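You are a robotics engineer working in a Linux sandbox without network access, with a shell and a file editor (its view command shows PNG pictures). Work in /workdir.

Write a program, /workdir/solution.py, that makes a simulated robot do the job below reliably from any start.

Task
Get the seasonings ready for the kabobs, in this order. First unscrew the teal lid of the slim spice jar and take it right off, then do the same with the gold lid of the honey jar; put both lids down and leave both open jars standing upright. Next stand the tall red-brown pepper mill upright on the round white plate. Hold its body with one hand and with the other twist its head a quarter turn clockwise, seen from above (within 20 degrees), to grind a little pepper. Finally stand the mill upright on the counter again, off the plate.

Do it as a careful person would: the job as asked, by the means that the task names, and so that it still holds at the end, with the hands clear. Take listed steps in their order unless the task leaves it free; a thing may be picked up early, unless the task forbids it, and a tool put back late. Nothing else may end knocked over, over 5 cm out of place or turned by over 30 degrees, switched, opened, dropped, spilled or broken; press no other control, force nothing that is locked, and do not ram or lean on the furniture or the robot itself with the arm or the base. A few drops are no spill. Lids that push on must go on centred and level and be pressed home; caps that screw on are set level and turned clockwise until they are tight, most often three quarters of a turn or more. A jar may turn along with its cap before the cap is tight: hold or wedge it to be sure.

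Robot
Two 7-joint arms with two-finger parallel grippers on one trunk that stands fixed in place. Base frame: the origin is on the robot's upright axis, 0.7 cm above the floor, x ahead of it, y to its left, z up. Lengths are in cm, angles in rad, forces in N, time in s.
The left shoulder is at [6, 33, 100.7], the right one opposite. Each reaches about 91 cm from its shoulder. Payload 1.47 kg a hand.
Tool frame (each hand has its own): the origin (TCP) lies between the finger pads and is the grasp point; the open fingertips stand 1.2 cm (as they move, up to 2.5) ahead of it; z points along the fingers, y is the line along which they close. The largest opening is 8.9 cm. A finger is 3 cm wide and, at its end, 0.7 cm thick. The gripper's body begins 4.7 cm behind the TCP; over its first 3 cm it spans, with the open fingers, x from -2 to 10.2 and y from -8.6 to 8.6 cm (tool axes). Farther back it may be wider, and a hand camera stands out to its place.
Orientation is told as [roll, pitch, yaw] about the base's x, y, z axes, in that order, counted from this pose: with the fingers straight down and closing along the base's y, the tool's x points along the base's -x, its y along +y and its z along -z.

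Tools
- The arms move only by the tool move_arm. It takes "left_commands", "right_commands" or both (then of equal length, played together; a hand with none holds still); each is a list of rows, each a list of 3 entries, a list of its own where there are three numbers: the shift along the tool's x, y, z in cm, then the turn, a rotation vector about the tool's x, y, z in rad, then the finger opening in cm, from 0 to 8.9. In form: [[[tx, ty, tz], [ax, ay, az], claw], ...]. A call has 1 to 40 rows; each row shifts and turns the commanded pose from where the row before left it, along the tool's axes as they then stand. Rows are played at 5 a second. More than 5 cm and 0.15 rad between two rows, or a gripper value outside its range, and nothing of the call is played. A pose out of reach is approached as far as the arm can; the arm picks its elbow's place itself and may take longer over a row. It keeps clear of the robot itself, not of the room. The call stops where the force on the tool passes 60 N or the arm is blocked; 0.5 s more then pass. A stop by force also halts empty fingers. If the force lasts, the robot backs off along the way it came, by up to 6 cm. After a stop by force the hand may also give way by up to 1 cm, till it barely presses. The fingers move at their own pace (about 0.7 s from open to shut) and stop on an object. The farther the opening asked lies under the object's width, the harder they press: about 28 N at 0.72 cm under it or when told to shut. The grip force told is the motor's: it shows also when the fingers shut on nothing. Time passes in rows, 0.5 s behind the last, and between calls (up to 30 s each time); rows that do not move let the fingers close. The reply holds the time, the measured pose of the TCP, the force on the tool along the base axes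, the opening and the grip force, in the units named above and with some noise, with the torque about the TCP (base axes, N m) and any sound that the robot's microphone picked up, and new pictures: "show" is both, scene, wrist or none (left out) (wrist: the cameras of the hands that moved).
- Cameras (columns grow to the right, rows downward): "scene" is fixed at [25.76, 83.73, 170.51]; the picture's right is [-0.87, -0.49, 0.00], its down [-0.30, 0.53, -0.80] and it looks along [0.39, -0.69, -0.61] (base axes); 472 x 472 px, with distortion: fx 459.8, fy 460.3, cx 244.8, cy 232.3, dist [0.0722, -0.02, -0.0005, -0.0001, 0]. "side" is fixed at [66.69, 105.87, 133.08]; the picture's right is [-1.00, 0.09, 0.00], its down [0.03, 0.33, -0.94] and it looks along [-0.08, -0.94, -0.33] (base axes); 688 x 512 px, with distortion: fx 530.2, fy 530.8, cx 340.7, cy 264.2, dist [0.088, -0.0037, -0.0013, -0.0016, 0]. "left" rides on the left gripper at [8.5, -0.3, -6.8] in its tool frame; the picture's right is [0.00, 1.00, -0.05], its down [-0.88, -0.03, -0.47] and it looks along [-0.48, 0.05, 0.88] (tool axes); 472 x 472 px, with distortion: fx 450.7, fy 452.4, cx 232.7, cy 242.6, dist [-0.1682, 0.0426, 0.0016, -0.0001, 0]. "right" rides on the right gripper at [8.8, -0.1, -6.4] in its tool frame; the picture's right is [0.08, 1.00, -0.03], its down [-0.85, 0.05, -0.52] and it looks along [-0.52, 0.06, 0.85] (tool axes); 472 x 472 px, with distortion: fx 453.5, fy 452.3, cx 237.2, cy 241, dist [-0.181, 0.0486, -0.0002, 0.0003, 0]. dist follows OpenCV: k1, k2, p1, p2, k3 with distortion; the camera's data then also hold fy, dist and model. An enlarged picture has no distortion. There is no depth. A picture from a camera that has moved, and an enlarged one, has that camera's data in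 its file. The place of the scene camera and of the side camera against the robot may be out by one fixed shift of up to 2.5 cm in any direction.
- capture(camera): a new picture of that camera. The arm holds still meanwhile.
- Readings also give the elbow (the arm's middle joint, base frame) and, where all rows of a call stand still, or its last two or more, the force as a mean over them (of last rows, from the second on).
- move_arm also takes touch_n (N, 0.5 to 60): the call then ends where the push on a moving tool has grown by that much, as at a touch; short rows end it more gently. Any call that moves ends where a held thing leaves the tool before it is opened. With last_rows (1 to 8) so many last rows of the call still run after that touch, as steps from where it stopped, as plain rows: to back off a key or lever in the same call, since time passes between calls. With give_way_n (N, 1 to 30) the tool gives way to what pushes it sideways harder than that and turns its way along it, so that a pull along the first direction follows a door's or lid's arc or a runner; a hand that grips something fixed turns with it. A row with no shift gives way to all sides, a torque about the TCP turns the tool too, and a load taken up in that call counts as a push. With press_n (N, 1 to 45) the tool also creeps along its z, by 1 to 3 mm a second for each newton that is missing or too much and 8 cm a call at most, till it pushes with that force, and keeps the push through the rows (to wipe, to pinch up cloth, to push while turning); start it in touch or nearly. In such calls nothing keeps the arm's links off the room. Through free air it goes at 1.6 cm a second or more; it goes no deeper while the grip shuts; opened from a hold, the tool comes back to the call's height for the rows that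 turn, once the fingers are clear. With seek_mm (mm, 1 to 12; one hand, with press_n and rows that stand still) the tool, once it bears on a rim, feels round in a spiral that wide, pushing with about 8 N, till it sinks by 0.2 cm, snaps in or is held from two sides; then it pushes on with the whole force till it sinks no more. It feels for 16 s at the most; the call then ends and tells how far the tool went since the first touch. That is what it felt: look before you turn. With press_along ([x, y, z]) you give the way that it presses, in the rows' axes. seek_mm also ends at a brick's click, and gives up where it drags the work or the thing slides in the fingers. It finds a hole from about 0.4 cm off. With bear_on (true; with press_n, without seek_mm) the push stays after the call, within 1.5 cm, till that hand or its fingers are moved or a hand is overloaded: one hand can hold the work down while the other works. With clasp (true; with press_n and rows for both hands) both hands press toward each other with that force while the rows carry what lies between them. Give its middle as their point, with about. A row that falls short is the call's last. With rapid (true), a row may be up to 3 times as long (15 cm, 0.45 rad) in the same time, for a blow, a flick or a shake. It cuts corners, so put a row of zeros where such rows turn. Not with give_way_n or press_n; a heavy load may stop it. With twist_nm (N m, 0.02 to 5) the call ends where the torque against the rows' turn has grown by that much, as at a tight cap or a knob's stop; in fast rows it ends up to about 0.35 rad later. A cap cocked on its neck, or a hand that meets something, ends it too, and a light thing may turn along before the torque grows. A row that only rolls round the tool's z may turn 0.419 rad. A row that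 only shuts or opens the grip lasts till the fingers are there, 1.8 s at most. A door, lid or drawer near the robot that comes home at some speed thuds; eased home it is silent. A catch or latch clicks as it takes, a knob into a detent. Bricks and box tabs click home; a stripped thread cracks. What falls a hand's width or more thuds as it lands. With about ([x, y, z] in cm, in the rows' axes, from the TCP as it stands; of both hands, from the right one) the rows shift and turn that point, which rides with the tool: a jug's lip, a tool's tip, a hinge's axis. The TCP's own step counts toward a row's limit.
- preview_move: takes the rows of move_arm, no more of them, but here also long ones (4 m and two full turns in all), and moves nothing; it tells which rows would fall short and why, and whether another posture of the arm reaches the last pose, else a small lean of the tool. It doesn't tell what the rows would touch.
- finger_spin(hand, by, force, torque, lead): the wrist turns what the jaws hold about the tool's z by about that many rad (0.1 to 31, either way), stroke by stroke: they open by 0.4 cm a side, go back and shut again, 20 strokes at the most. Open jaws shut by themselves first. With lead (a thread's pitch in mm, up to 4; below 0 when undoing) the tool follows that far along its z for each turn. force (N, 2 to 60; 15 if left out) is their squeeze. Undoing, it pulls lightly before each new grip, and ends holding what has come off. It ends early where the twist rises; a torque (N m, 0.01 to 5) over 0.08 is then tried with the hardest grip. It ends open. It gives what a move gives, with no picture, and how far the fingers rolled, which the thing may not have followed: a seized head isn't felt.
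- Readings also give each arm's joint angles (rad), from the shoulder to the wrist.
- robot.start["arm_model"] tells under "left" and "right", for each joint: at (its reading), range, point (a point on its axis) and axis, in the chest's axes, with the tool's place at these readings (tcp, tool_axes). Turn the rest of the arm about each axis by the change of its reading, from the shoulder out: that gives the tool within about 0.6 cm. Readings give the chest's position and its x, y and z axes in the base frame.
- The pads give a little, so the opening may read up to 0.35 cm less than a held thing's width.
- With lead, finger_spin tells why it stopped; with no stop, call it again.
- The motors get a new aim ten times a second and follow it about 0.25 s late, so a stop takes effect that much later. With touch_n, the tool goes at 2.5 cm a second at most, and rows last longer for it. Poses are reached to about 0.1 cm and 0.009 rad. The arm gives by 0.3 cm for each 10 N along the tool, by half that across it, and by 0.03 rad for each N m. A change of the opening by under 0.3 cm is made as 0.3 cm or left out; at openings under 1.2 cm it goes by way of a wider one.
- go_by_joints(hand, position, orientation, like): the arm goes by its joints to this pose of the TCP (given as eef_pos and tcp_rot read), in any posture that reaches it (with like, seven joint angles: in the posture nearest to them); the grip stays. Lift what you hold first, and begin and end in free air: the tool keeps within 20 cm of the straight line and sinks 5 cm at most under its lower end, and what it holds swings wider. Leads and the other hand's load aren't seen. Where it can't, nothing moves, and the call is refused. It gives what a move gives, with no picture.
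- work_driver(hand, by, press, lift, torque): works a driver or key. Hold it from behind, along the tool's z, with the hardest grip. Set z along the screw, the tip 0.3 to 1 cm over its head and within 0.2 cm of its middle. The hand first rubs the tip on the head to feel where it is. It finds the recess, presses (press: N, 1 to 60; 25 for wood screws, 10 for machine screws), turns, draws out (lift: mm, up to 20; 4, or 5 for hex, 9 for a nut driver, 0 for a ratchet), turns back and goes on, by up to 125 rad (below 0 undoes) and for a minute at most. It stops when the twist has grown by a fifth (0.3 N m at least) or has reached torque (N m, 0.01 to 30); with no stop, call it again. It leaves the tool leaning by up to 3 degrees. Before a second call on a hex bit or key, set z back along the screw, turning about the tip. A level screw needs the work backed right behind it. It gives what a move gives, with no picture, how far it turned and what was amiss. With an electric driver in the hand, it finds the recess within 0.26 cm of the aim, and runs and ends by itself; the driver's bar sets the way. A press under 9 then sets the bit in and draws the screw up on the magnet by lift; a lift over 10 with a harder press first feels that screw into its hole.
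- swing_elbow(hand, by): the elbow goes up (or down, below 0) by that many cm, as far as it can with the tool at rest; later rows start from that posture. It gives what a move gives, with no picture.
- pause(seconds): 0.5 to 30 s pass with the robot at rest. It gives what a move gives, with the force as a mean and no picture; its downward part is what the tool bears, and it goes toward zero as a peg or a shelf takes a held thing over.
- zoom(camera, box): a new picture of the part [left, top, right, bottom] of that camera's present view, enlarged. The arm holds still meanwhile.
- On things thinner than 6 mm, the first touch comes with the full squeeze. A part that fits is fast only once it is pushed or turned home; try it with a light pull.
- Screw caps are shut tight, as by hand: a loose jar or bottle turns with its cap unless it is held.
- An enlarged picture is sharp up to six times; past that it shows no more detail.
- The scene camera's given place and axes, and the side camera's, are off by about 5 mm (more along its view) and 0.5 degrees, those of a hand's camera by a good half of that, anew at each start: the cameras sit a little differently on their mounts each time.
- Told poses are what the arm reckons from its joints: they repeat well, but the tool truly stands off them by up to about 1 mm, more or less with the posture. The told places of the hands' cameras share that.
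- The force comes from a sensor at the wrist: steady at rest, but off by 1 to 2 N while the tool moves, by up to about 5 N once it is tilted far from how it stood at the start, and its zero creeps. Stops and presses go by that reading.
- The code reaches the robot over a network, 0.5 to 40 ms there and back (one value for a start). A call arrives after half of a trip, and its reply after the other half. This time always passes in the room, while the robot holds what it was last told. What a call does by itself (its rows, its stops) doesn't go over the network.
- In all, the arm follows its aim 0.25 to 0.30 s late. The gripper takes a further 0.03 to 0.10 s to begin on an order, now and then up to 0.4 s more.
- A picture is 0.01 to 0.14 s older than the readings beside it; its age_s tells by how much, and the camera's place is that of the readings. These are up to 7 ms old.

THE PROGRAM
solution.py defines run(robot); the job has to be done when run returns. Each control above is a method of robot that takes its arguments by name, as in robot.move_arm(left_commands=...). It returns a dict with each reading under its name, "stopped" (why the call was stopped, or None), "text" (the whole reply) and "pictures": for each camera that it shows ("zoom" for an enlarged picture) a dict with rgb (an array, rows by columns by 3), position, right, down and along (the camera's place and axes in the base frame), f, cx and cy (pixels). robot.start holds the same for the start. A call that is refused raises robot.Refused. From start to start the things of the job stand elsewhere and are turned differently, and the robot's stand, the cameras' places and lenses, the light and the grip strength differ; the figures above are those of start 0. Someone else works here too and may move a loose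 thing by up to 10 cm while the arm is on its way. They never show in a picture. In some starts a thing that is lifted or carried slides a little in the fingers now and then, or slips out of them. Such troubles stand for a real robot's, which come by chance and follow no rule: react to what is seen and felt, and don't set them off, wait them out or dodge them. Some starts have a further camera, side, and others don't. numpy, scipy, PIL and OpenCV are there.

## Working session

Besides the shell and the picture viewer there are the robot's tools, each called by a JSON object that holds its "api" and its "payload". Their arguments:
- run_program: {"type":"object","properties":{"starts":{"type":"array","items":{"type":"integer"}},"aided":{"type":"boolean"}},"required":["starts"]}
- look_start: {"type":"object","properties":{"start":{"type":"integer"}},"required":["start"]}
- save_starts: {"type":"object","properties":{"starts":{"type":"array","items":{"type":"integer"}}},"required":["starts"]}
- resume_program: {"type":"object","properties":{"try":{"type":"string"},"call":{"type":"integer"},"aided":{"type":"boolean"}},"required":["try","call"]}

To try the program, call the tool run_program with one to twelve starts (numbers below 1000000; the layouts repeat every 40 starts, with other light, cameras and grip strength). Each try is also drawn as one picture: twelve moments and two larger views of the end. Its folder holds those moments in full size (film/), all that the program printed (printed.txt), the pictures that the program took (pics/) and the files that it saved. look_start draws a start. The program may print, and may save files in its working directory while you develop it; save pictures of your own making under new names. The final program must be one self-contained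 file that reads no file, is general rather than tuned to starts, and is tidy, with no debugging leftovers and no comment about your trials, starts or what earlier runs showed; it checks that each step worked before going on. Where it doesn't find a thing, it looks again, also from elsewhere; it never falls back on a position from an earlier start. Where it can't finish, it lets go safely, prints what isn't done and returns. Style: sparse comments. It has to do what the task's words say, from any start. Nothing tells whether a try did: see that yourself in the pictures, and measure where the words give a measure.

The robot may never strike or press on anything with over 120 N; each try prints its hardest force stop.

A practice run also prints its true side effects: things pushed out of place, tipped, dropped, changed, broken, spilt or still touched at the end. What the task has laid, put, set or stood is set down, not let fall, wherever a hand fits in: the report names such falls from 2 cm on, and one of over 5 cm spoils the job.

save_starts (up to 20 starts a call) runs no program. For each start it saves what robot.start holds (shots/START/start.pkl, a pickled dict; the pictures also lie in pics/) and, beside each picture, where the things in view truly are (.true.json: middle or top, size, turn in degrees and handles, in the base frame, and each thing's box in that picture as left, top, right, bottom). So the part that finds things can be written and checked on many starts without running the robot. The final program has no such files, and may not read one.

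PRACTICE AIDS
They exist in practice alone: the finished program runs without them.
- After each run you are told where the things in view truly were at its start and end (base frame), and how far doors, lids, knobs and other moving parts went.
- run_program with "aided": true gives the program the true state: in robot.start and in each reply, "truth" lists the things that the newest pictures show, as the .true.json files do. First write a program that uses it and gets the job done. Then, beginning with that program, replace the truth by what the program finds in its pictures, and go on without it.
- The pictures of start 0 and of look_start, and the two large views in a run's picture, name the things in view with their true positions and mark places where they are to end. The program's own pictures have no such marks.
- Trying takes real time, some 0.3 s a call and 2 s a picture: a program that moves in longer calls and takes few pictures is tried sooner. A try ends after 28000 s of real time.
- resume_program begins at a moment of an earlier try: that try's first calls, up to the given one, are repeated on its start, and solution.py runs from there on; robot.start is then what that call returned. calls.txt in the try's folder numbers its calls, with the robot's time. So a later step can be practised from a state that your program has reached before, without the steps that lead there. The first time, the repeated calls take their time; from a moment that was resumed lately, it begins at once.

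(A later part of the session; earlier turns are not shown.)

```bash
cd /workdir && cat src/c_arm.py src/d_plan.py
```

```text
# ---------------------------------------------------------------- arms

WIDE_OPEN = 8.9
WRIST_BACK = 24.7
WRIST_OFFSET = 7.6


def fingertip(gap):
    """How far the fingertips stand ahead of the TCP."""
    return float(np.interp(gap, [0, 4, 6, WIDE_OPEN], [2.5, 2.35, 2.05, 1.2]))


def make_pose(xy, z, heading, pitch):
    xy = np.asarray(xy, float)
    return np.stack(np.broadcast_arrays(xy[..., 0], xy[..., 1], z, heading, pitch), -1)


def change(x=0.0, y=0.0, z=0.0, heading=0.0, pitch=0.0):
    return np.array([x, y, z, heading, pitch])


def tool_axes(poses):
    ahead, pitch = unit(poses[..., 3]), np.radians(poses[..., 4])
    x = at_height(ahead * np.sin(pitch)[..., None], np.cos(pitch))
    z = at_height(ahead * np.cos(pitch)[..., None], -np.sin(pitch))
    return np.stack([x, np.cross(z, x), z], -1)


def wrapped(degrees):
    return (degrees + 180) % 360 - 180


class Arm:
    def __init__(self, robot, readings, name):
        self.robot, self.readings, self.name = robot, readings, name
        model = robot.start["arm_model"][name]
        self.shoulder = np.add(robot.start["chest position"], model["point"][0])
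        self.swivel = model["axis"][0][2]
        self.camera = (robot.start["pictures"][name]["position"] - self.read("eef_pos")) @ self.tool
        self.opening = WIDE_OPEN
        self.way_out = []
        self.load = None

    def read(self, key):
        return np.array(self.readings[f"{self.name}_{key}"], float)

    @property
    def tool(self):
        return Rotation.from_euler("xyz", self.read("tcp_rot")).as_matrix() @ FINGERS_DOWN

    @property
    def pose(self):
        _, y, z = self.tool.T
        heading = bearing(np.array([-y[1], y[0]]))
        return np.r_[self.read("eef_pos"), heading, bearing(np.array([z[:2] @ unit(heading), -z[2]]))]

    def outward(self, xy):
        return bearing(xy[..., :2] - self.shoulder[:2])

    def wrists(self, poses):
        """Where the wrist joint stands, from the shoulder."""
        axes = tool_axes(poses)
        x, z = axes[..., 0], axes[..., 2]
        back = poses[..., :3] - WRIST_BACK * z - self.shoulder
        across = back - (back * z).sum(-1, keepdims=True) * z
        return back - WRIST_OFFSET * np.where(poses[..., 4:] > 45, across / length(across)[..., None], x)

    def slack(self, poses):
        """Reach to spare; below zero a pose is too far, too near or too twisted."""
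        wrist = self.wrists(poses)
        twist = np.interp(poses[..., 4], [50, 90], [75, 150]) - abs(wrapped(poses[..., 3] - bearing(wrist)))
        return np.min([63.6 - length(wrist), length(wrist[..., :2]) - 13, length(wrist) - 19, twist / 5], 0)

    def spheres(self, poses, gap):
        """Spheres (x, y, z, radius) that cover the hand and the forearm at each pose."""
        half, tip = gap / 2, fingertip(gap)
        paired = np.array([[0.7, half + 0.3, tip - 0.8, 0.9], [-0.7, half + 0.3, tip - 0.8, 0.9],
                           [0, half + 0.4, tip - 3, 1.4], [0, half + 1.2, tip - 5, 1.5],
                           [0, 5.6 + 0.2 * gap, -4.4 - 0.27 * gap, 1.3], [0, 3, -7, 2.6], [0, 2.3, -11.5, 3.5]])
        single = [[0, 0, -7, 2.5], [-4, 0, -10.2, 2.4], [*(self.camera + [0.5, 0, -1.6]), 2], [6, 0, -10.7, 1.2],
                  [0, 0, -16.5, 4.6], [-2, 0, -21, 5], [0, 0, -26, 4.2]]
        hand = np.vstack([paired, paired * [1, -1, 1, 1], single])
        axes, wrist = tool_axes(poses), self.wrists(poses)
        to_elbow = [0, 0, 25] - wrist
        to_elbow /= length(to_elbow)[..., None]
        arm = (self.shoulder + wrist)[..., None, :] + np.stack([4 * axes[..., 1], -4 * axes[..., 1], 9 * to_elbow], -2)
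        centres = np.concatenate([poses[..., None, :3] + hand[:, :3] @ np.swapaxes(axes, -1, -2), arm], -2)
        radii = np.broadcast_to(np.r_[hand[:, 3], 5.5, 5.5, 6][:, None], centres.shape[:-1] + (1,))
        return np.concatenate([centres, radii], -1)

    def call(self, control, **arguments):
        try:
            reply = getattr(self.robot, control)(**arguments)
        except self.robot.Refused as refusal:
            raise Setback(f"{control} was refused: {refusal}") from refusal
        self.readings.update(reply)
        return reply

    def play(self, rows, **options):
        """Plays the rows and tells whether they ended at the touch that was asked for."""
        for first in range(0, len(rows), 40):
            stop = self.call("move_arm", **{f"{self.name}_commands": rows[first:first + 40]}, **options)["stopped"]
            if stop and "touch_n" in options and "as much as was asked" in stop:
                return True
            if stop:
                raise Setback(stop)
        return False

    def still(self, count):
        return [[[0, 0, 0], [0, 0, 0], self.opening]] * count

    def rows(self, poses, axes, speed, turn_speed):
        rows, last = [], self.pose
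        for goal in poses:
            way = goal - last
            count = int(max(length(way[:3]) / speed, length(way[3:]) / turn_speed) * 5) + 1
            for pose in np.linspace(last, goal, count + 1)[1:]:
                turned = tool_axes(pose)
                turn = Rotation.from_matrix(axes.T @ turned).as_rotvec()
                rows.append([(way[:3] @ axes / count).tolist(), turn.tolist(), self.opening])
                axes = turned
            last = goal
        return rows

    def move(self, *poses, speed=24, settle=0):
        """Goes through the poses in free air."""
        axes = tool_axes(self.pose)
        roll = Rotation.from_matrix(self.tool.T @ axes).as_rotvec()
        count = int(length(roll) / 0.14 + 0.9)
        levelling = [[[0, 0, 0], (roll / count).tolist(), self.opening] for _ in range(count)]
        self.play(levelling + self.rows(poses, axes if count else self.tool, speed, 38) + self.still(settle))

    def expect(self, pose):
        miss = self.pose - pose
        if length(miss[:3]) > 0.7 or length(miss[3:]) > 3:
            raise Setback(f"the {self.name} hand fell short of its aim")

    def nudge(self, step, speed=5, turn_speed=38, **options):
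        """Shifts the commanded pose, whatever presses on the hand."""
        pose = self.pose
        return self.play(self.rows([pose + step], tool_axes(pose), speed, turn_speed), **options)

    def lower(self, depth, force=3):
        return self.nudge(change(z=-depth), speed=1.2, touch_n=force)

    def jaws(self, opening):
        self.opening = float(min(opening, WIDE_OPEN))
        self.play(self.still(1))
        return float(self.read("finger_gap"))

    def swing_to(self, pose):
        """Goes by the joints, into the posture with the elbow up and the wrist unwound."""
        angles = Rotation.from_matrix(tool_axes(pose) @ FINGERS_DOWN).as_euler("xyz")
        posture = [float(self.swivel * np.radians(self.outward(pose))), -0.3, 0, 1.8, 0, 1.0, 0]
        self.call("go_by_joints", hand=self.name, position=pose[:3].tolist(), orientation=angles.tolist(), like=posture)

    def arc(self, start, goal):
        """Poses on the way between two, with the wrist going round the shoulder."""
        poses = np.linspace(start, goal, 3 + int(abs(self.outward(goal) - self.outward(start)) / 35))
        lever = WRIST_BACK * tool_axes(poses)[:, :2, 2]
        ends = (poses[:, :2] - lever - self.shoulder[:2])[[0, -1]]
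        radius, heading = (np.linspace(*f(ends), len(poses)) for f in (length, bearing))
        poses[:, :2] = self.shoulder[:2] + radius[:, None] * unit(heading) + lever
        return poses[1:]

    def photograph(self):
        picture = self.call("capture", camera=self.name)["pictures"][self.name]
        return View(picture, self.name, self.read("eef_pos"), self.tool, float(self.read("finger_gap")))


# ---------------------------------------------------------------- planning

STROKE = 76
QUARTER_TURN = 90
CARRY_LIFT = 1.3
LID_LIFT = 2.5
CLUTTER_HEIGHT = 12
MOVE_COST = 12
SKEWS = (0, -15, 15, -30, 30, -45, 45)


@dataclass(frozen=True)
class Grip:
    """How the fingers take a thing: TCP height over its foot, pitch, width there, TCP short of its axis."""
    height: float
    pitch: float
    width: float
    short: float = 0.0
    cost: float = 0.0

    @property
    def opening(self):
        return min(self.width + 3.6, WIDE_OPEN)


@dataclass(eq=False)
class Thing:
    name: str
    radius: float
    height: float
    shape: Shape
    carry_grips: tuple = ()
    hold_grip: Grip = None
    lid: object = None
    xy: np.ndarray = None
    floor: float = 0.0

    @property
    def mark(self):
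        """The shape by which it is found, and that shape's height over the counter."""
        return (self.lid.shape, self.floor + LID_SEAT) if self.lid else (self.shape, self.floor)

    @property
    def flat(self):
        return self.height < 2.5

    def gap(self, other, xy):
        """The room between this thing and the other one, if that stood at xy."""
        return length(xy - self.xy) - self.radius - other.radius

    @property
    def grips(self):
        if not self.lid:
            return self.carry_grips
        return self.carry_grips + tuple(Grip(LID_SEAT + 2.1, pitch, 2 * self.lid.radius, short, 5)
                                        for pitch, short in ((50, 0.7), (68, 0.5)))


@dataclass
class Plan:
    """A step: its cost, the spheres that it sweeps and what the job needs to carry it out."""
    cost: float = np.inf
    step: str = ""
    details: tuple = ()
    sweep: tuple = ()


def cheapest(plans):
    return min(plans, key=lambda plan: plan.cost, default=Plan())


def tightness(clearance, least, roomy, weight):
    return np.where(clearance < least, np.inf, weight * ramp(clearance, roomy, least) ** 2)


def way_in(pose):
    """The poses by which the fingers come in along their axis: a first look, a last look, the grip."""
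    back = -tool_axes(pose)[..., 2]
    way = np.stack([pose] * 3, -2)
    way[..., 0, :3] += 15 * back
    way[..., 0, 2] = np.maximum(way[..., 0, 2], pose[..., 2] + 11)
    way[..., 1, :3] += 7 * back
    return way


def way_down(pose, heading):
    """The poses by which the fingers come from above, leaning along the heading while they are high."""
    way = pose[..., None, :] + [change(z=8, pitch=-15), change(z=2.6), change()]
    way[..., 0, 3] = heading
    return way


def gather(*spheres):
    return np.vstack([np.reshape(group, (-1, 4)) for group in spheres])


class Planner:
    """Chooses hands, headings and places from which each step has room."""

    def __init__(self, counter, arms, things, mill, plate):
        self.counter, self.arms, self.things, self.mill, self.plate = counter, arms, things, mill, plate
        depth, along = np.mgrid[4:40:2, -110:110:2].reshape(2, -1, 1)
        spots = (counter.edge + depth) * counter.inward + along * unit(bearing(counter.inward) + 90)
        reach = np.min([length(spots - arm.shoulder[:2]) for arm in arms], 0)
        self.spots = spots[(counter.room_at(spots) > 0) & (reach < 88) & (spots[:, 0] > 0)]
        self.doubts = {}

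    def other(self, arm):
        return self.arms[arm is self.arms[0]]

    def besides(self, *skipped):
        return [thing for thing in self.things if thing not in skipped]

    def doubt(self, *choice):
        return self.doubts.get(choice, 0.0)

    def grip_pose(self, arm, grip, skew, xy, floor=0.0):
        heading = arm.outward(xy) + skew
        return make_pose(xy - grip.short * unit(heading), self.counter.z + floor + grip.height, heading, grip.pitch)

    def clearance(self, spheres, thing, xy=None):
        xy = thing.xy if xy is None else xy
        beside = np.hypot(spheres[..., 0] - xy[..., :1], spheres[..., 1] - xy[..., 1:]) - thing.radius
        above = spheres[..., 2] - self.counter.z - thing.floor - thing.height
        return (np.hypot(beside.clip(0), above.clip(0)) - spheres[..., 3]).min(-1)

    def pose_cost(self, arm, poses, gap, things):
        cost = tightness(arm.slack(poses), 0, 2.5, 3)
        able = np.isfinite(cost)
        spheres = arm.spheres(poses[able], gap)
        height, radii = spheres[..., 2] - self.counter.z, spheres[..., 3]
        over_top = np.hypot((-self.counter.depth(spheres) - 1.5).clip(0), height.clip(0)) - radii
        by_clutter = np.hypot(self.counter.room_at(spheres), (height - CLUTTER_HEIGHT).clip(0)) - radii
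        cost[able] += tightness(over_top.min(-1), 0.3, 0.6, 1) + 3 * (ramp(by_clutter, 1, -2) ** 2).sum(-1)
        for thing in things:
            cost[able] += tightness(self.clearance(spheres, thing), 0.6, 3.5, 6)
        return cost

    def way_cost(self, arm, way, gap, things):
        poses = np.concatenate([way, (way[..., 1:, :] + way[..., :-1, :]) / 2], -2)
        cost = np.full(way.shape[:-2], np.inf)
        able = arm.slack(way).min(-1) > 0
        cost[able] = self.pose_cost(arm, poses[able], gap, things).max(-1)
        return cost

    def body_cost(self, thing, xy, things):
        cost = 4 * ramp(self.counter.depth(xy), 7.5, 3) + 10 * ramp(self.counter.room_at(xy) - thing.radius, 3, -1) ** 2
        for other in things:
            squeeze = tightness(other.gap(thing, xy), min(1.2, other.gap(thing, thing.xy) - 0.1), 4, 6)
            cost = cost + (squeeze.clip(0, 14) if other.flat else squeeze)
        return cost

    def standing_cost(self, thing, xy, things, keep_free):
        cost = tightness(self.counter.depth(xy), 5.9, 10, 3)
        cost += tightness(self.counter.room_at(xy) - thing.radius, 2, 5, 4)
        for other in things:
            cost += tightness(other.gap(thing, xy), 2.2, 10, 4)
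        return cost + self.hindrance(thing, xy, keep_free)

    def hindrance(self, thing, xy, keep_free):
        return 2.5 * MOVE_COST * ramp(self.clearance(keep_free, thing, xy), 4, 1)

    def body_sweep(self, thing, path):
        return np.column_stack([at_height(path, self.counter.z + 1), np.full(len(path), thing.radius)])

    def carry(self, thing, goals, goal_cost, ignored=()):
        """The best way to take a thing low over the counter, round the others, to one of the goals."""
        over_plate = thing is self.mill and (thing.floor > 0 or len(goals) == 1)
        things = self.besides(thing, *ignored, *[self.plate] * over_plate)
        goals, goal_cost = goals[np.isfinite(goal_cost)], goal_cost[np.isfinite(goal_cost)]
        if not len(goals):
            return Plan()
        nodes = np.vstack([thing.xy, self.spots, goals])
        a, b = cKDTree(nodes).query_pairs(3.2, output_type="ndarray").T
        body_cost = self.body_cost(thing, nodes, things)
        best = Plan()
        for grip, skew, arm in product(thing.grips, SKEWS, self.arms):
            poses = self.grip_pose(arm, grip, skew, nodes, thing.floor)
            fixed = MOVE_COST + grip.cost + 0.04 * abs(skew) + self.doubt(thing, arm, grip, skew)
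            fixed += self.way_cost(arm, way_in(poses[:1]), grip.opening, things)[0]
            if fixed + goal_cost.min() >= best.cost:
                continue
            toll = 0.12 + 0.08 * (body_cost + self.pose_cost(arm, poses + change(z=CARRY_LIFT), grip.width, things))
            weights = (length(nodes[a] - nodes[b]) + 0.01) * (toll[a] + toll[b]) / 2
            ok = np.isfinite(weights)
            graph = csr_matrix((weights[ok], (a[ok], b[ok])), (len(nodes),) * 2)
            travel, previous = dijkstra(graph, directed=False, indices=0, return_predecessors=True)
            leaving = self.way_cost(arm, way_in(poses[-len(goals):]), grip.opening, things)
            total = fixed + travel[-len(goals):] + leaving + goal_cost
            if total.min() < best.cost:
                route = [len(nodes) - len(goals) + total.argmin()]
                while route[0]:
                    route.insert(0, previous[route[0]])
                path = nodes[route]
                path[1:-1] = (path[:-2] + path[1:-1] + path[2:]) / 3
                sweep = gather(arm.spheres(poses[route], grip.width), self.body_sweep(thing, path),
                               arm.spheres(way_in(poses[[0, route[-1]]]), grip.opening))
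                best = Plan(total.min(), "carry", (thing, arm, grip, skew, path), sweep)
        return best

    def put_aside(self, thing, keep_free, ignored=()):
        cost = self.standing_cost(thing, self.spots, self.besides(thing, *ignored), keep_free)
        cost[self.clearance(keep_free, thing, self.spots) < 2.5] = np.inf
        return self.carry(thing, self.spots, cost, ignored)

    def lid_way(self, arm, jar, xy, holder_heading):
        """Down to the lid and through one stroke, with the hand's camera turned away from the holder."""
        z = self.counter.z + LID_SEAT + 0.1 + fingertip(2 * jar.lid.radius)
        first, last = holder_heading - STROKE / 2, holder_heading + STROKE / 2
        way = way_down(make_pose(xy, z, first, 90), np.clip(arm.outward(xy), first, last))
        return np.concatenate([way, way[..., -1:, :] + [change(heading=STROKE / 2), change(heading=STROKE)]], -2)

    def lid_route(self, arm, start, other_hand, jar, things, keep_free):
        """The poses that take a lid from over its jar to just over a free place."""
        width, distance = 2 * jar.lid.radius, length(self.spots - start[:2])
        cost = self.standing_cost(jar.lid, self.spots, things, keep_free)
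        cost += 0.2 * distance + tightness(distance - jar.radius - jar.lid.radius, 2.5, 6, 3)
        order = np.argsort(cost)[:150]
        spots, cost, distance = self.spots[order], cost[order], distance[order]
        aside = (spots - start[:2]) * (1 - 0.8 * (1 - 10 / distance.clip(1)).clip(0))[:, None]
        plans = []
        for heading in start[3] + np.arange(-120, 31, 30):
            turned = np.clip(heading, start[3] - STROKE, start[3])
            route = np.stack(np.broadcast_arrays(
                make_pose(start[:2], start[2], turned, 90), make_pose(start[:2] + aside, start[2] - 1, turned, 90),
                make_pose(spots, self.counter.z + fingertip(width) + 1.8, heading, 90)), 1)
            route[:, 1:, 4] -= np.clip(3 * (1.5 - arm.slack(route[:, 1:])), 0, [25, 12])
            poses = np.concatenate([np.linspace(route[:, k], route[:, k + 1], 5, axis=1)[:, 1:] for k in (0, 1)], 1)
            total = cost + self.pose_cost(arm, poses, width + 1.5, things).max(1)
            total += 0.01 * abs(heading - start[3]) + 0.2 * (90 - route[:, 2, 4])
            for k in np.argsort(total):
                if total[k] >= cheapest(plans).cost:
                    break
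                spheres = arm.spheres(poses[k], width + 1.5)
                apart = length(spheres[1:, :, None, :3] - other_hand[:, :3]) - spheres[1:, :, 3:] - other_hand[:, 3]
                least = min(apart.min(), self.clearance(spheres[3:], jar, start[:2]).min())
                plans.append(Plan(total[k] + tightness(least, 0.7, 2.5, 5), "", route[k], gather(spheres)))
        return cheapest(plans)

    def opening(self, jar, keep_free, ignored=()):
        """Opens the jar where it stands, or first takes it to where both hands get at it."""
        things, grip = self.besides(jar, *ignored), jar.hold_grip
        spots = np.vstack([jar.xy, self.spots])
        lid_room = self.standing_cost(jar.lid, self.spots, things, keep_free).clip(0, MOVE_COST)
        near = cKDTree(self.spots)
        choices, costs = list(product(self.arms, SKEWS)), []
        for holder, skew in choices:
            turner, hold = self.other(holder), self.grip_pose(holder, grip, skew, spots)
            cost = self.way_cost(holder, way_in(hold), grip.opening, things)
            cost += self.way_cost(turner, self.lid_way(turner, jar, spots, hold[:, 3]), WIDE_OPEN, things)
            beside = spots[:, None] + 11 * unit(hold[:, 3:4] + np.arange(-90, 91, 30))
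            cost += 0.5 * lid_room[near.query(beside)[1]].min(1)
            costs.append(cost + 0.04 * abs(skew) + self.doubt(jar, holder, grip, skew))
        work, picks = np.min(costs, 0), np.argmin(costs, 0)

        def unscrewing(k):
            holder, skew = choices[picks[k]]
            turner, hold = self.other(holder), self.grip_pose(holder, grip, skew, spots[k])
            way = self.lid_way(turner, jar, spots[k], hold[3])
            lid = self.lid_route(turner, way[-1] + change(z=LID_LIFT), holder.spheres(hold, grip.width),
                                 jar, things, keep_free)
            sweep = gather(holder.spheres(way_in(hold), grip.opening), turner.spheres(way, WIDE_OPEN), lid.sweep)
            return Plan(0.5 * max(lid.cost - MOVE_COST, 0), "unscrew", (jar, holder, grip, skew), sweep)

        best = unscrewing(0)
        best.cost += work[0] + self.hindrance(jar, spots[:1], keep_free)[0]
        goal_cost = work[1:] + self.standing_cost(jar, self.spots, things, keep_free)
        for _ in range(4):
            moved = self.carry(jar, self.spots, goal_cost, ignored)
            if moved.cost >= best.cost:
                break
            goal = moved.details[-1][-1]
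            there = unscrewing(length(spots - goal).argmin())
            moved.cost, moved.sweep = moved.cost + there.cost, gather(moved.sweep, there.sweep)
            best = cheapest([best, moved])
            if there.cost < 2:
                break
            goal_cost[length(self.spots - goal) < 4.5] += there.cost
        return best

    def head_way(self, arm, xy, pitch, skew):
        """Down to the mill's head and through the quarter turn, clockwise from above."""
        heading = arm.outward(xy) + skew
        start = make_pose(xy, self.counter.z + PLATE_FLOOR + HEAD_HEIGHT + 0.6, heading + QUARTER_TURN / 2, pitch)
        way = way_down(start, heading)
        return np.concatenate([way, way[..., -1:, :] - np.outer([0.5, 1], change(heading=QUARTER_TURN))], -2)

    def grinding_cost(self, xy, things):
        """For each place of the mill: the cost of grinding there, and the hands' best choices."""
        grip, costs, picks = self.mill.hold_grip, [], []
        turns = list(product((90, 75, 62), (0, -25, 25)))
        for holder in self.arms:
            turner = self.other(holder)
            hold = np.array([self.way_cost(holder, way_in(self.grip_pose(holder, grip, skew, xy, PLATE_FLOOR)),
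                                           grip.opening, things)
                             + 0.04 * abs(skew) + self.doubt(self.mill, holder, grip, skew) for skew in SKEWS])
            turn = np.array([self.way_cost(turner, self.head_way(turner, xy, pitch, skew), WIDE_OPEN, things)
                             + 0.04 * (90 - pitch + abs(skew)) for pitch, skew in turns])
            stretch = tightness(87.5 - length(xy - holder.shoulder[:2]), 0, 5, 8)
            costs.append(hold.min(0) + turn.min(0) + stretch)
            picks.append([(holder, grip, SKEWS[h], turns[t]) for h, t in zip(hold.argmin(0), turn.argmin(0))])
        return np.min(costs, 0), [picks[arm][k] for k, arm in enumerate(np.argmin(costs, 0))]

    def slide(self, goals, goal_cost, ignored=()):
        """The best straight drag of the plate, under two fingertips, to one of the goals."""
        plate, things = self.plate, self.besides(self.plate, *ignored)
        paths = np.linspace(np.broadcast_to(plate.xy, goals.shape), goals, 9, axis=1)
        room = self.counter.room_at(paths)
        cost = goal_cost + MOVE_COST + 0.25 * length(goals - plate.xy)
        cost = cost + 3 * (np.minimum(room[:, [0, -1]].min(1), plate.radius + 1) - room.min(1)).clip(0)
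        for thing in things:
            gaps = thing.gap(plate, paths)
            cost = cost + tightness(gaps[:, 1:].min(1), min(0.8, gaps[0, 0] - 0.1), 3.5, 6)
        plans = []
        for arm, grip, skew in product(self.arms, plate.carry_grips, SKEWS[:5]):
            poses = make_pose(paths, self.counter.z + grip.height, arm.outward(paths[:, 4:5]) + skew, grip.pitch)
            total = cost + self.way_cost(arm, poses[:, ::4], grip.width, things) + 0.04 * abs(skew) + grip.cost
            total += self.way_cost(arm, way_in(poses[:, [0, -1]]), grip.width, things).max(1)
            k = total.argmin()
            plans.append(Plan(total[k] + self.doubt(plate, arm, grip, skew), "slide", (plate, arm, grip, skew, goals[k]),
                              gather(self.body_sweep(plate, paths[k]), arm.spheres(poses[k], grip.width))))
        return cheapest(plans)

    def grinding(self, ignored=()):
        """Grinds where the plate lies, or first slides the plate to where both hands get at it."""
        plate, mill = self.plate, self.mill
        fits = (self.counter.depth(self.spots) > plate.radius - 0.5) & \
            (self.counter.room_at(self.spots) > plate.radius + 1.5)
        spots = np.vstack([plate.xy, self.spots[fits]]) if mill.floor == 0 else mill.xy[None]
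        costs, picks = self.grinding_cost(spots, self.besides(mill, plate, *ignored))

        def sweep(k):
            holder, grip, skew, _ = picks[k]
            hold = self.grip_pose(holder, grip, skew, spots[k], PLATE_FLOOR)
            return gather(holder.spheres(way_in(hold), grip.opening), self.body_sweep(plate, spots[k:k + 1]))

        here = Plan(costs[0], "grind", (mill, *picks[0]), sweep(0))
        if mill.floor > 0:
            return here
        slid = self.slide(spots, costs + MOVE_COST / 2, ignored)
        if here.cost <= slid.cost:
            return here
        slid.sweep = gather(slid.sweep, sweep(length(spots - slid.details[-1]).argmin()))
        return slid

    def with_room(self, make_plan, subject, keep_free):
        """The plan itself or, where other things are in its way, one that sets one of them aside."""
        loose = self.besides(subject, self.plate)
        direct, ideal = make_plan(()), make_plan(loose)
        if direct.cost <= ideal.cost + 1.5 * MOVE_COST:
            return direct
        options = [direct]
        for thing in loose:
            for plan, extra in ((make_plan([thing]), 0), (ideal, 2 * MOVE_COST)):
                worthwhile = plan.cost + extra + MOVE_COST < cheapest(options).cost
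                if worthwhile and self.clearance(plan.sweep, thing) < 2.5:
                    aside = self.put_aside(thing, gather(plan.sweep, keep_free))
                    aside.cost += plan.cost + extra
                    options.append(aside)
        return cheapest(options)
```

```bash
cd /workdir && cat src/e_job.py
```

```text
# ---------------------------------------------------------------- the job

NOTHING = np.zeros((0, 4))


class Moved(Setback):
    """A thing is no longer where it was."""


def make_jar(name, radius, shape, colour, lid_radius, lid_height):
    width = 2 * lid_radius
    lid = Thing(f"lid of the {name}", lid_radius, lid_height,
                Shape(colour, [(0, lid_radius), (lid_height - 0.05, lid_radius)]),
                (Grip(fingertip(width) + 0.7, 80, width, 0.3), Grip(fingertip(width) + 1.0, 62, width, 0.3, 2)))
    return Thing(name, radius, LID_SEAT + lid_height, shape, (Grip(4.6, 25, 2 * radius, 0.5),),
                 Grip(5.2, 12, 2 * radius, 0.5), lid)


class Job:
    def __init__(self, robot):
        readings = dict(robot.start)
        self.arms = [Arm(robot, readings, "left"), Arm(robot, readings, "right")]
        self.counter = Counter()
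        self.spice = make_jar("spice jar", 2.15, None, "teal", 1.95, 1.8)
        self.honey = make_jar("honey jar", 3.5, None, "gold", 2.95, 1.4)
        self.mill = Thing("pepper mill", 2.9, 24.3, Shape("red", MILL_PROFILE),
                          (Grip(11.5, 14, 3.9, 0.3), Grip(16.3, 25, 4.4, 0.3, 3),
                           Grip(HEAD_HEIGHT + 0.3, 50, 5.6, 0.2, 9), Grip(HEAD_HEIGHT + 0.4, 68, 5.6, 0.1, 9)),
                          Grip(7, 14, 4.6, 0.4))
        self.plate = Thing("plate", 9.6, 2.0, Shape("white", [(1.9, 9.6)], 0.05),
                           (Grip(3.3, 60, 5.0), Grip(3.3, 48, 5.0, cost=2)))
        self.things = [self.spice, self.honey, self.mill, self.plate]
        self.planner = None
        self.plate_home = None
        self.ground = 0.0
        self.close_looks = {"left": 0, "right": 0}

    # Getting about

    def hover(self, arm, pose):
        """The pose above this one at which the whole arm passes over the tallest thing."""
        spheres = arm.spheres(pose, WIDE_OPEN)
        rise = self.counter.z + self.mill.height + 3.5 - (spheres[:, 2] - spheres[:, 3]).min()
        pose = pose + change(z=max(rise, 0))
        while length(arm.wrists(pose)) > 63:
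            pose = pose - change(*unit(bearing(arm.wrists(pose))))
        return pose

    def travel(self, arm, goal, opening=WIDE_OPEN, settle=0):
        leaving, arm.way_out = list(arm.way_out), []
        start = self.hover(arm, leaving[-1] if leaving else arm.pose)
        if leaving or start[2] > arm.pose[2] + 1:
            arm.move(*leaving, start, speed=20)
        arm.opening = opening
        arm.move(*arm.arc(start, self.hover(arm, goal)), goal, settle=settle)

    def home(self, arm):
        heading = 30 * np.sign(arm.shoulder[1])
        return make_pose(arm.shoulder[:2] + 43 * unit(heading), self.counter.z + 36, heading, 52)

    def park(self, arm):
        home = self.home(arm)
        if length(arm.pose - home) > 3:
            self.travel(arm, home)
        if abs(arm.read("joint angles")[[2, 4, 6]]).max() > 1.5:
            arm.swing_to(home)

    def make_way_for(self, arm):
        for other in self.arms:
            if other is not arm:
                self.park(other)

    def let_go(self):
        """Sets down whatever is carried, and takes both hands away, the higher one first."""
        for arm in sorted(self.arms, key=lambda arm: -arm.pose[2]):
            try:
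                if arm.load and arm.read("finger_gap") > 1:
                    self.set_down(arm)
            except Setback as trouble:
                print(f"While setting down: {trouble}")
            try:
                if arm.load:
                    arm.load.xy, arm.load = arm.pose[:2], None
                    arm.way_out = way_in(arm.pose)[1::-1]
                if arm.opening == 0:
                    arm.jaws(arm.read("finger_gap") + 3)
                self.park(arm)
            except Setback as trouble:
                print(f"While backing off: {trouble}")

    # Looking

    def overlook_pose(self, arm, xy):
        distance = length(xy - arm.shoulder[:2])
        reach, heading = np.clip(distance, 36, 65), arm.outward(xy)
        pose = make_pose(arm.shoulder[:2] + reach * unit(heading), self.counter.z + 47, heading,
                         bearing(np.array([distance - reach, 47])) - 31)
        pose[:3] -= tool_axes(pose) @ arm.camera
        return pose

    def nearest_arm(self, xy):
        return min(self.arms, key=lambda arm: length(xy - arm.shoulder[:2]))

    def overlook(self, xy, arm=None):
        arm = arm or self.nearest_arm(xy)
        pose = self.overlook_pose(arm, xy)
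        for other in self.arms:
            if other is not arm and (other.way_out is not None and len(other.way_out)
                                     or (other.pose[1] - pose[1]) * np.sign(other.shoulder[1]) < 30):
                self.park(other)
        self.travel(arm, pose, settle=2)
        view = arm.photograph()
        view.remount(self.counter.mounts[arm.name])
        return view

    def survey(self, offset):
        counter = self.counter
        looked = []

        def look_at(points):
            for xy in points:
                if all(length(xy - earlier) > 9 for earlier in looked):
                    counter.register(self.overlook(xy), keep=True)
                    looked.append(xy)
            counter.adjust()
            counter.trace()

        look_at(np.array([[64, 24], [64, 8], [64, -8], [64, -24], [64, -40]]) - [offset, offset])
        strip = (counter.edge + 14 - offset) * counter.inward + \
            np.outer(np.arange(-88, 89, 16) + offset, unit(bearing(counter.inward) + 90))
        strip = [xy for xy in strip if length(xy - self.nearest_arm(xy).shoulder[:2]) < 80 and abs(xy[1]) < 80 and xy[0] > 12]
        look_at(sorted(strip, key=lambda xy: (xy[1] > 0, abs(xy[1]))))
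        for view in counter.views:
            view.balance(counter.colour_in(view))
        for thing in self.things:
            if thing.xy is None and not self.locate(thing, counter.views[-len(looked):]):
                raise Setback(f"the {thing.name} was not found")
        counter.chart(self.things)
        self.planner = Planner(counter, self.arms, self.things, self.mill, self.plate)

    def locate(self, thing, views, within=np.inf):
        shape, height = thing.mark
        if shape is None:
            return True
        places = self.counter.xy[::4, ::4].reshape(-1, 2)
        depth = self.counter.depth(places)
        places = places[(depth > 0) & (depth < 45)]
        if thing.xy is not None:
            places = np.vstack([thing.xy, places[length(places - thing.xy) < within]])
        found = shape.find(views, at_height(places, self.counter.z + height))
        if found is None:
            return False
        thing.xy = found[0][:2]
        if thing is self.plate:
            thing.radius = found[1] * shape.radii[0]
        return True

    def look_again(self, thing, arm=None):
        """Finds a thing from above: over its last place first, then to both sides of that."""
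        along = unit(bearing(self.counter.inward) + 90)
        for shift in (0, 13, -13, 28, -28):
            xy = thing.xy + shift * along
            view = self.overlook(xy, None if shift else arm)
            view.balance(self.counter.colour_in(view))
            if self.locate(thing, [view], 18 + abs(shift)):
                return
        raise Setback(f"the {thing.name} was not found")

    def look_closely(self, arm):
        view = arm.photograph()
        view.remount(self.counter.mounts[arm.name])
        if self.close_looks[arm.name] < 4:
            self.close_looks[arm.name] += 1
            self.counter.register(view, keep=False)
            self.counter.adjust()
            view.remount(self.counter.mounts[arm.name])
        view.balance(self.counter.colour_in(view))
        return view

    def confirm(self, arm, thing):
        before = thing.xy
        if not self.locate(thing, [self.look_closely(arm)], 13) or length(thing.xy - before) > 1.5:
            raise Moved(f"the {thing.name} is not where it was")

    # Handling

    def shut_on(self, arm, width, name):
        gap = arm.jaws(0)
        if abs(gap - width) > 0.65:
            raise Setback(f"the fingers closed to {gap:.1f} cm, which is not the {name}")

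    def take(self, thing, arm, grip, skew):
        def way():
            return way_in(self.planner.grip_pose(arm, grip, skew, thing.xy, thing.floor))

        self.make_way_for(arm)
        self.travel(arm, way()[0], grip.opening, settle=2)
        self.confirm(arm, thing)
        arm.way_out = way()[:1]
        arm.move(way()[1], speed=15, settle=2)
        arm.expect(way()[1])
        self.confirm(arm, thing)
        arm.way_out = way()[1::-1]
        arm.move(*way()[1:], speed=9)
        arm.expect(way()[2])
        self.shut_on(arm, grip.width, thing.name)

    def set_down(self, arm):
        thing = arm.load
        if not arm.lower(arm.pose[2] - self.counter.z - 1.5):
            raise Setback(f"nothing was felt under the {thing.name}")
        pose = arm.pose
        arm.way_out = way_in(pose)[1::-1] if pose[4] < 85 else [pose + change(z=3)]
        arm.jaws(arm.read("finger_gap") + (3 if pose[4] < 85 else 1.5))
        arm.load, thing.xy = None, pose[:2]

    def carry(self, thing, arm, grip, skew, path):
        self.take(thing, arm, grip, skew)
        path = np.vstack([thing.xy, path[1:]])
        lift = CARRY_LIFT + np.max([other.height * ramp(other.gap(thing, path), 3.5, 2)
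                                    for other in self.planner.besides(thing) if other.flat], 0)
        poses = self.planner.grip_pose(arm, grip, skew, path, lift)
        arm.load = thing
        arm.move(poses[0], speed=5)
        arm.move(*poses[1:], speed=14.5)
        arm.expect(poses[-1])
        if abs(arm.read("finger_gap") - grip.width) > 0.8:
            raise Setback(f"the {thing.name} slipped in the fingers")
        self.set_down(arm)
        thing.xy = path[-1]

    def slide(self, plate, arm, grip, skew, goal):
        before = plate.xy
        self.make_way_for(arm)
        self.look_again(plate, arm)
        if length(plate.xy - before) > 2:
            raise Moved("the plate is not where it was")
        heading = arm.outward((plate.xy + goal) / 2) + skew
        press = make_pose(plate.xy, self.counter.z + grip.height, heading, grip.pitch)
        self.travel(arm, press + change(z=9), grip.width, settle=2)
        self.confirm(arm, plate)
        arm.move(press + change(z=1.5), speed=12)
        if not arm.lower(3) or abs(arm.pose[2] - press[2]) > 0.8:
            raise Moved("the plate's floor was not felt")
        if self.plate_home is None:
            self.plate_home = plate.xy
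        pose = arm.pose
        drag = arm.rows([pose + change(*(1.1 * (goal - plate.xy)))], tool_axes(pose), 5, 38)
        arm.play(arm.still(4) + drag, press_n=15, press_along=(-tool_axes(pose)[2]).tolist())
        arm.nudge(change(z=3), speed=10)
        plate.xy = goal
        self.look_again(plate, arm)

    def centre_on_load(self, arm, rest):
        """Gives way along the closing line, so that the two hands do not pull against each other."""
        across = arm.tool[:2, 1]
        push = (arm.read("wrist_force") - rest)[:2] @ across
        return change(*(across * np.clip(0.04 * push, -0.4, 0.4))) if abs(push) > 2 else change()

    def unscrew(self, jar, holder, grip, skew):
        lid, turner = jar.lid, self.planner.other(holder)
        width = 2 * lid.radius
        self.take(jar, holder, grip, skew)
        self.confirm(holder, jar)
        way = self.planner.lid_way(turner, jar, jar.xy, holder.pose[3])
        self.travel(turner, way[0], width + 1.8)
        turner.way_out = way[1::-1]
        turner.move(way[1], speed=12)
        turner.expect(way[1])
        if turner.nudge(way[2] - turner.pose, speed=2.5, touch_n=6):
            raise Setback(f"the fingers met something over the {jar.name}")
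        for _ in range(16):
            rest = turner.read("wrist_force")
            self.shut_on(turner, width, lid.name)
            turner.nudge(self.centre_on_load(turner, rest) + change(z=0.05, heading=STROKE))
            turner.nudge(change(z=0.7), speed=2)
            if turner.read("wrist_force")[2] > rest[2] - 2.2:
                break
            turner.nudge(change(z=-0.7))
            turner.jaws(width + 1.4)
            turner.play([[[0, 0, 0], [0, 0, np.radians(STROKE) / 4], turner.opening]] * 4)
        else:
            raise Setback(f"the {lid.name} does not come off")
        if turner.nudge(change(z=1.7), speed=2.5, touch_n=6):
            raise Setback(f"the {lid.name} still catches")
        route = self.planner.lid_route(turner, turner.pose, holder.spheres(holder.pose, grip.width), jar,
                                       self.planner.besides(jar), self.grinding_room()).details
        if not len(route):
            turner.lower(3)
            raise Setback(f"there is no room for the {lid.name}")
        jar.lid, lid.xy, turner.load = None, route[-1][:2], lid
        self.things.append(lid)
        turner.move(*route, speed=14)
        if abs(turner.read("finger_gap") - width) > 0.65:
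            raise Setback(f"the {lid.name} slipped out of the fingers")
        self.set_down(turner)
        turner.way_out = [*turner.way_out, route[1]]
        self.park(turner)
        holder.jaws(grip.opening)

    def grind(self, mill, holder, grip, skew, turn):
        turner = self.planner.other(holder)
        self.take(mill, holder, grip, skew)
        way = self.planner.head_way(turner, mill.xy, *turn)
        self.travel(turner, way[0], 7.6)
        turner.way_out = way[1::-1]
        turner.move(*way[1:3], speed=8)
        turner.expect(way[2])
        rest = turner.read("wrist_force")
        self.shut_on(turner, 5.6, "mill's head")
        start = turner.pose[3] - holder.pose[3]
        try:
            turner.nudge(self.centre_on_load(turner, rest) - change(heading=QUARTER_TURN - self.ground), turn_speed=30)
        finally:
            self.ground += start - (turner.pose[3] - holder.pose[3])
            turner.way_out = way_down(turner.pose, way[0][3])[1::-1]
        turner.jaws(7.6)
        self.park(turner)
        holder.jaws(grip.opening)

    # The order of work

    def grinding_room(self):
        plan = self.planner.grinding(self.planner.besides(self.plate))
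        return plan.sweep if np.isfinite(plan.cost) else NOTHING

    def next_plan(self):
        """What is still to do, and the plan that brings it on."""
        planner, mill, plate = self.planner, self.mill, self.plate
        mill.floor = PLATE_FLOOR if length(mill.xy - plate.xy) < plate.radius else 0.0
        for jar in (self.spice, self.honey):
            if jar.lid:
                room = self.grinding_room()
                return planner.with_room(lambda ignored: planner.opening(jar, room, ignored), jar, room)
        if self.ground < QUARTER_TURN - 8:
            plan = planner.with_room(planner.grinding, mill if mill.floor else None, NOTHING)
            if plan.step == "grind" and np.isfinite(plan.cost) and length(mill.xy - plate.xy) > 2.2:
                return planner.with_room(lambda ignored: planner.carry(mill, plate.xy[None], np.zeros(1), ignored),
                                         mill, plan.sweep)
            return plan
        home = plate.xy if self.plate_home is None else self.plate_home
        room = planner.body_sweep(plate, np.linspace(plate.xy, home, 9))
        if length(mill.xy - plate.xy) < plate.radius + mill.radius + 0.5:
            return planner.with_room(lambda ignored: planner.put_aside(mill, room, ignored), mill, room)
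        if length(plate.xy - home) > 2:
            return planner.with_room(lambda ignored: planner.slide(home[None], np.zeros(1), ignored), None, room)
        return None

    def undone(self):
        left = [f"the {jar.name} is not open" for jar in (self.spice, self.honey) if jar.lid]
        if self.ground < QUARTER_TURN - 8:
            left.append("the pepper is not ground")
        if self.mill.floor:
            left.append("the mill is still on the plate")
        if self.plate_home is not None and length(self.plate.xy - self.plate_home) > 4:
            left.append("the plate is not back in its place")
        return left

    def begin(self):
        for arm in sorted(self.arms, key=lambda arm: -arm.pose[1] * arm.shoulder[1]):
            arm.swing_to(self.home(arm) + change(z=3))
        self.survey(0)

    def work(self):
        self.begin()
        setbacks = 0
        for _ in range(40):
            plan = self.next_plan()
            if plan is None:
                break
            if not np.isfinite(plan.cost) or setbacks > 10:
                print("No way was found to go on.")
                break
            try:
                getattr(self, plan.step)(*plan.details)
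            except Setback as trouble:
                print(f"Setback: {trouble}")
                setbacks += 1
                if not isinstance(trouble, Moved):
                    self.planner.doubts[plan.details[:4]] = self.planner.doubt(*plan.details[:4]) + 4
                self.let_go()
                self.look_again(plan.details[0])


def run(robot):
    job = Job(robot)
    try:
        job.work()
    except Setback as trouble:
        print(f"Cannot go on: {trouble}")
    job.let_go()
    undone = job.undone()
    print("Not done: " + "; ".join(undone) if undone else "Done.")
```

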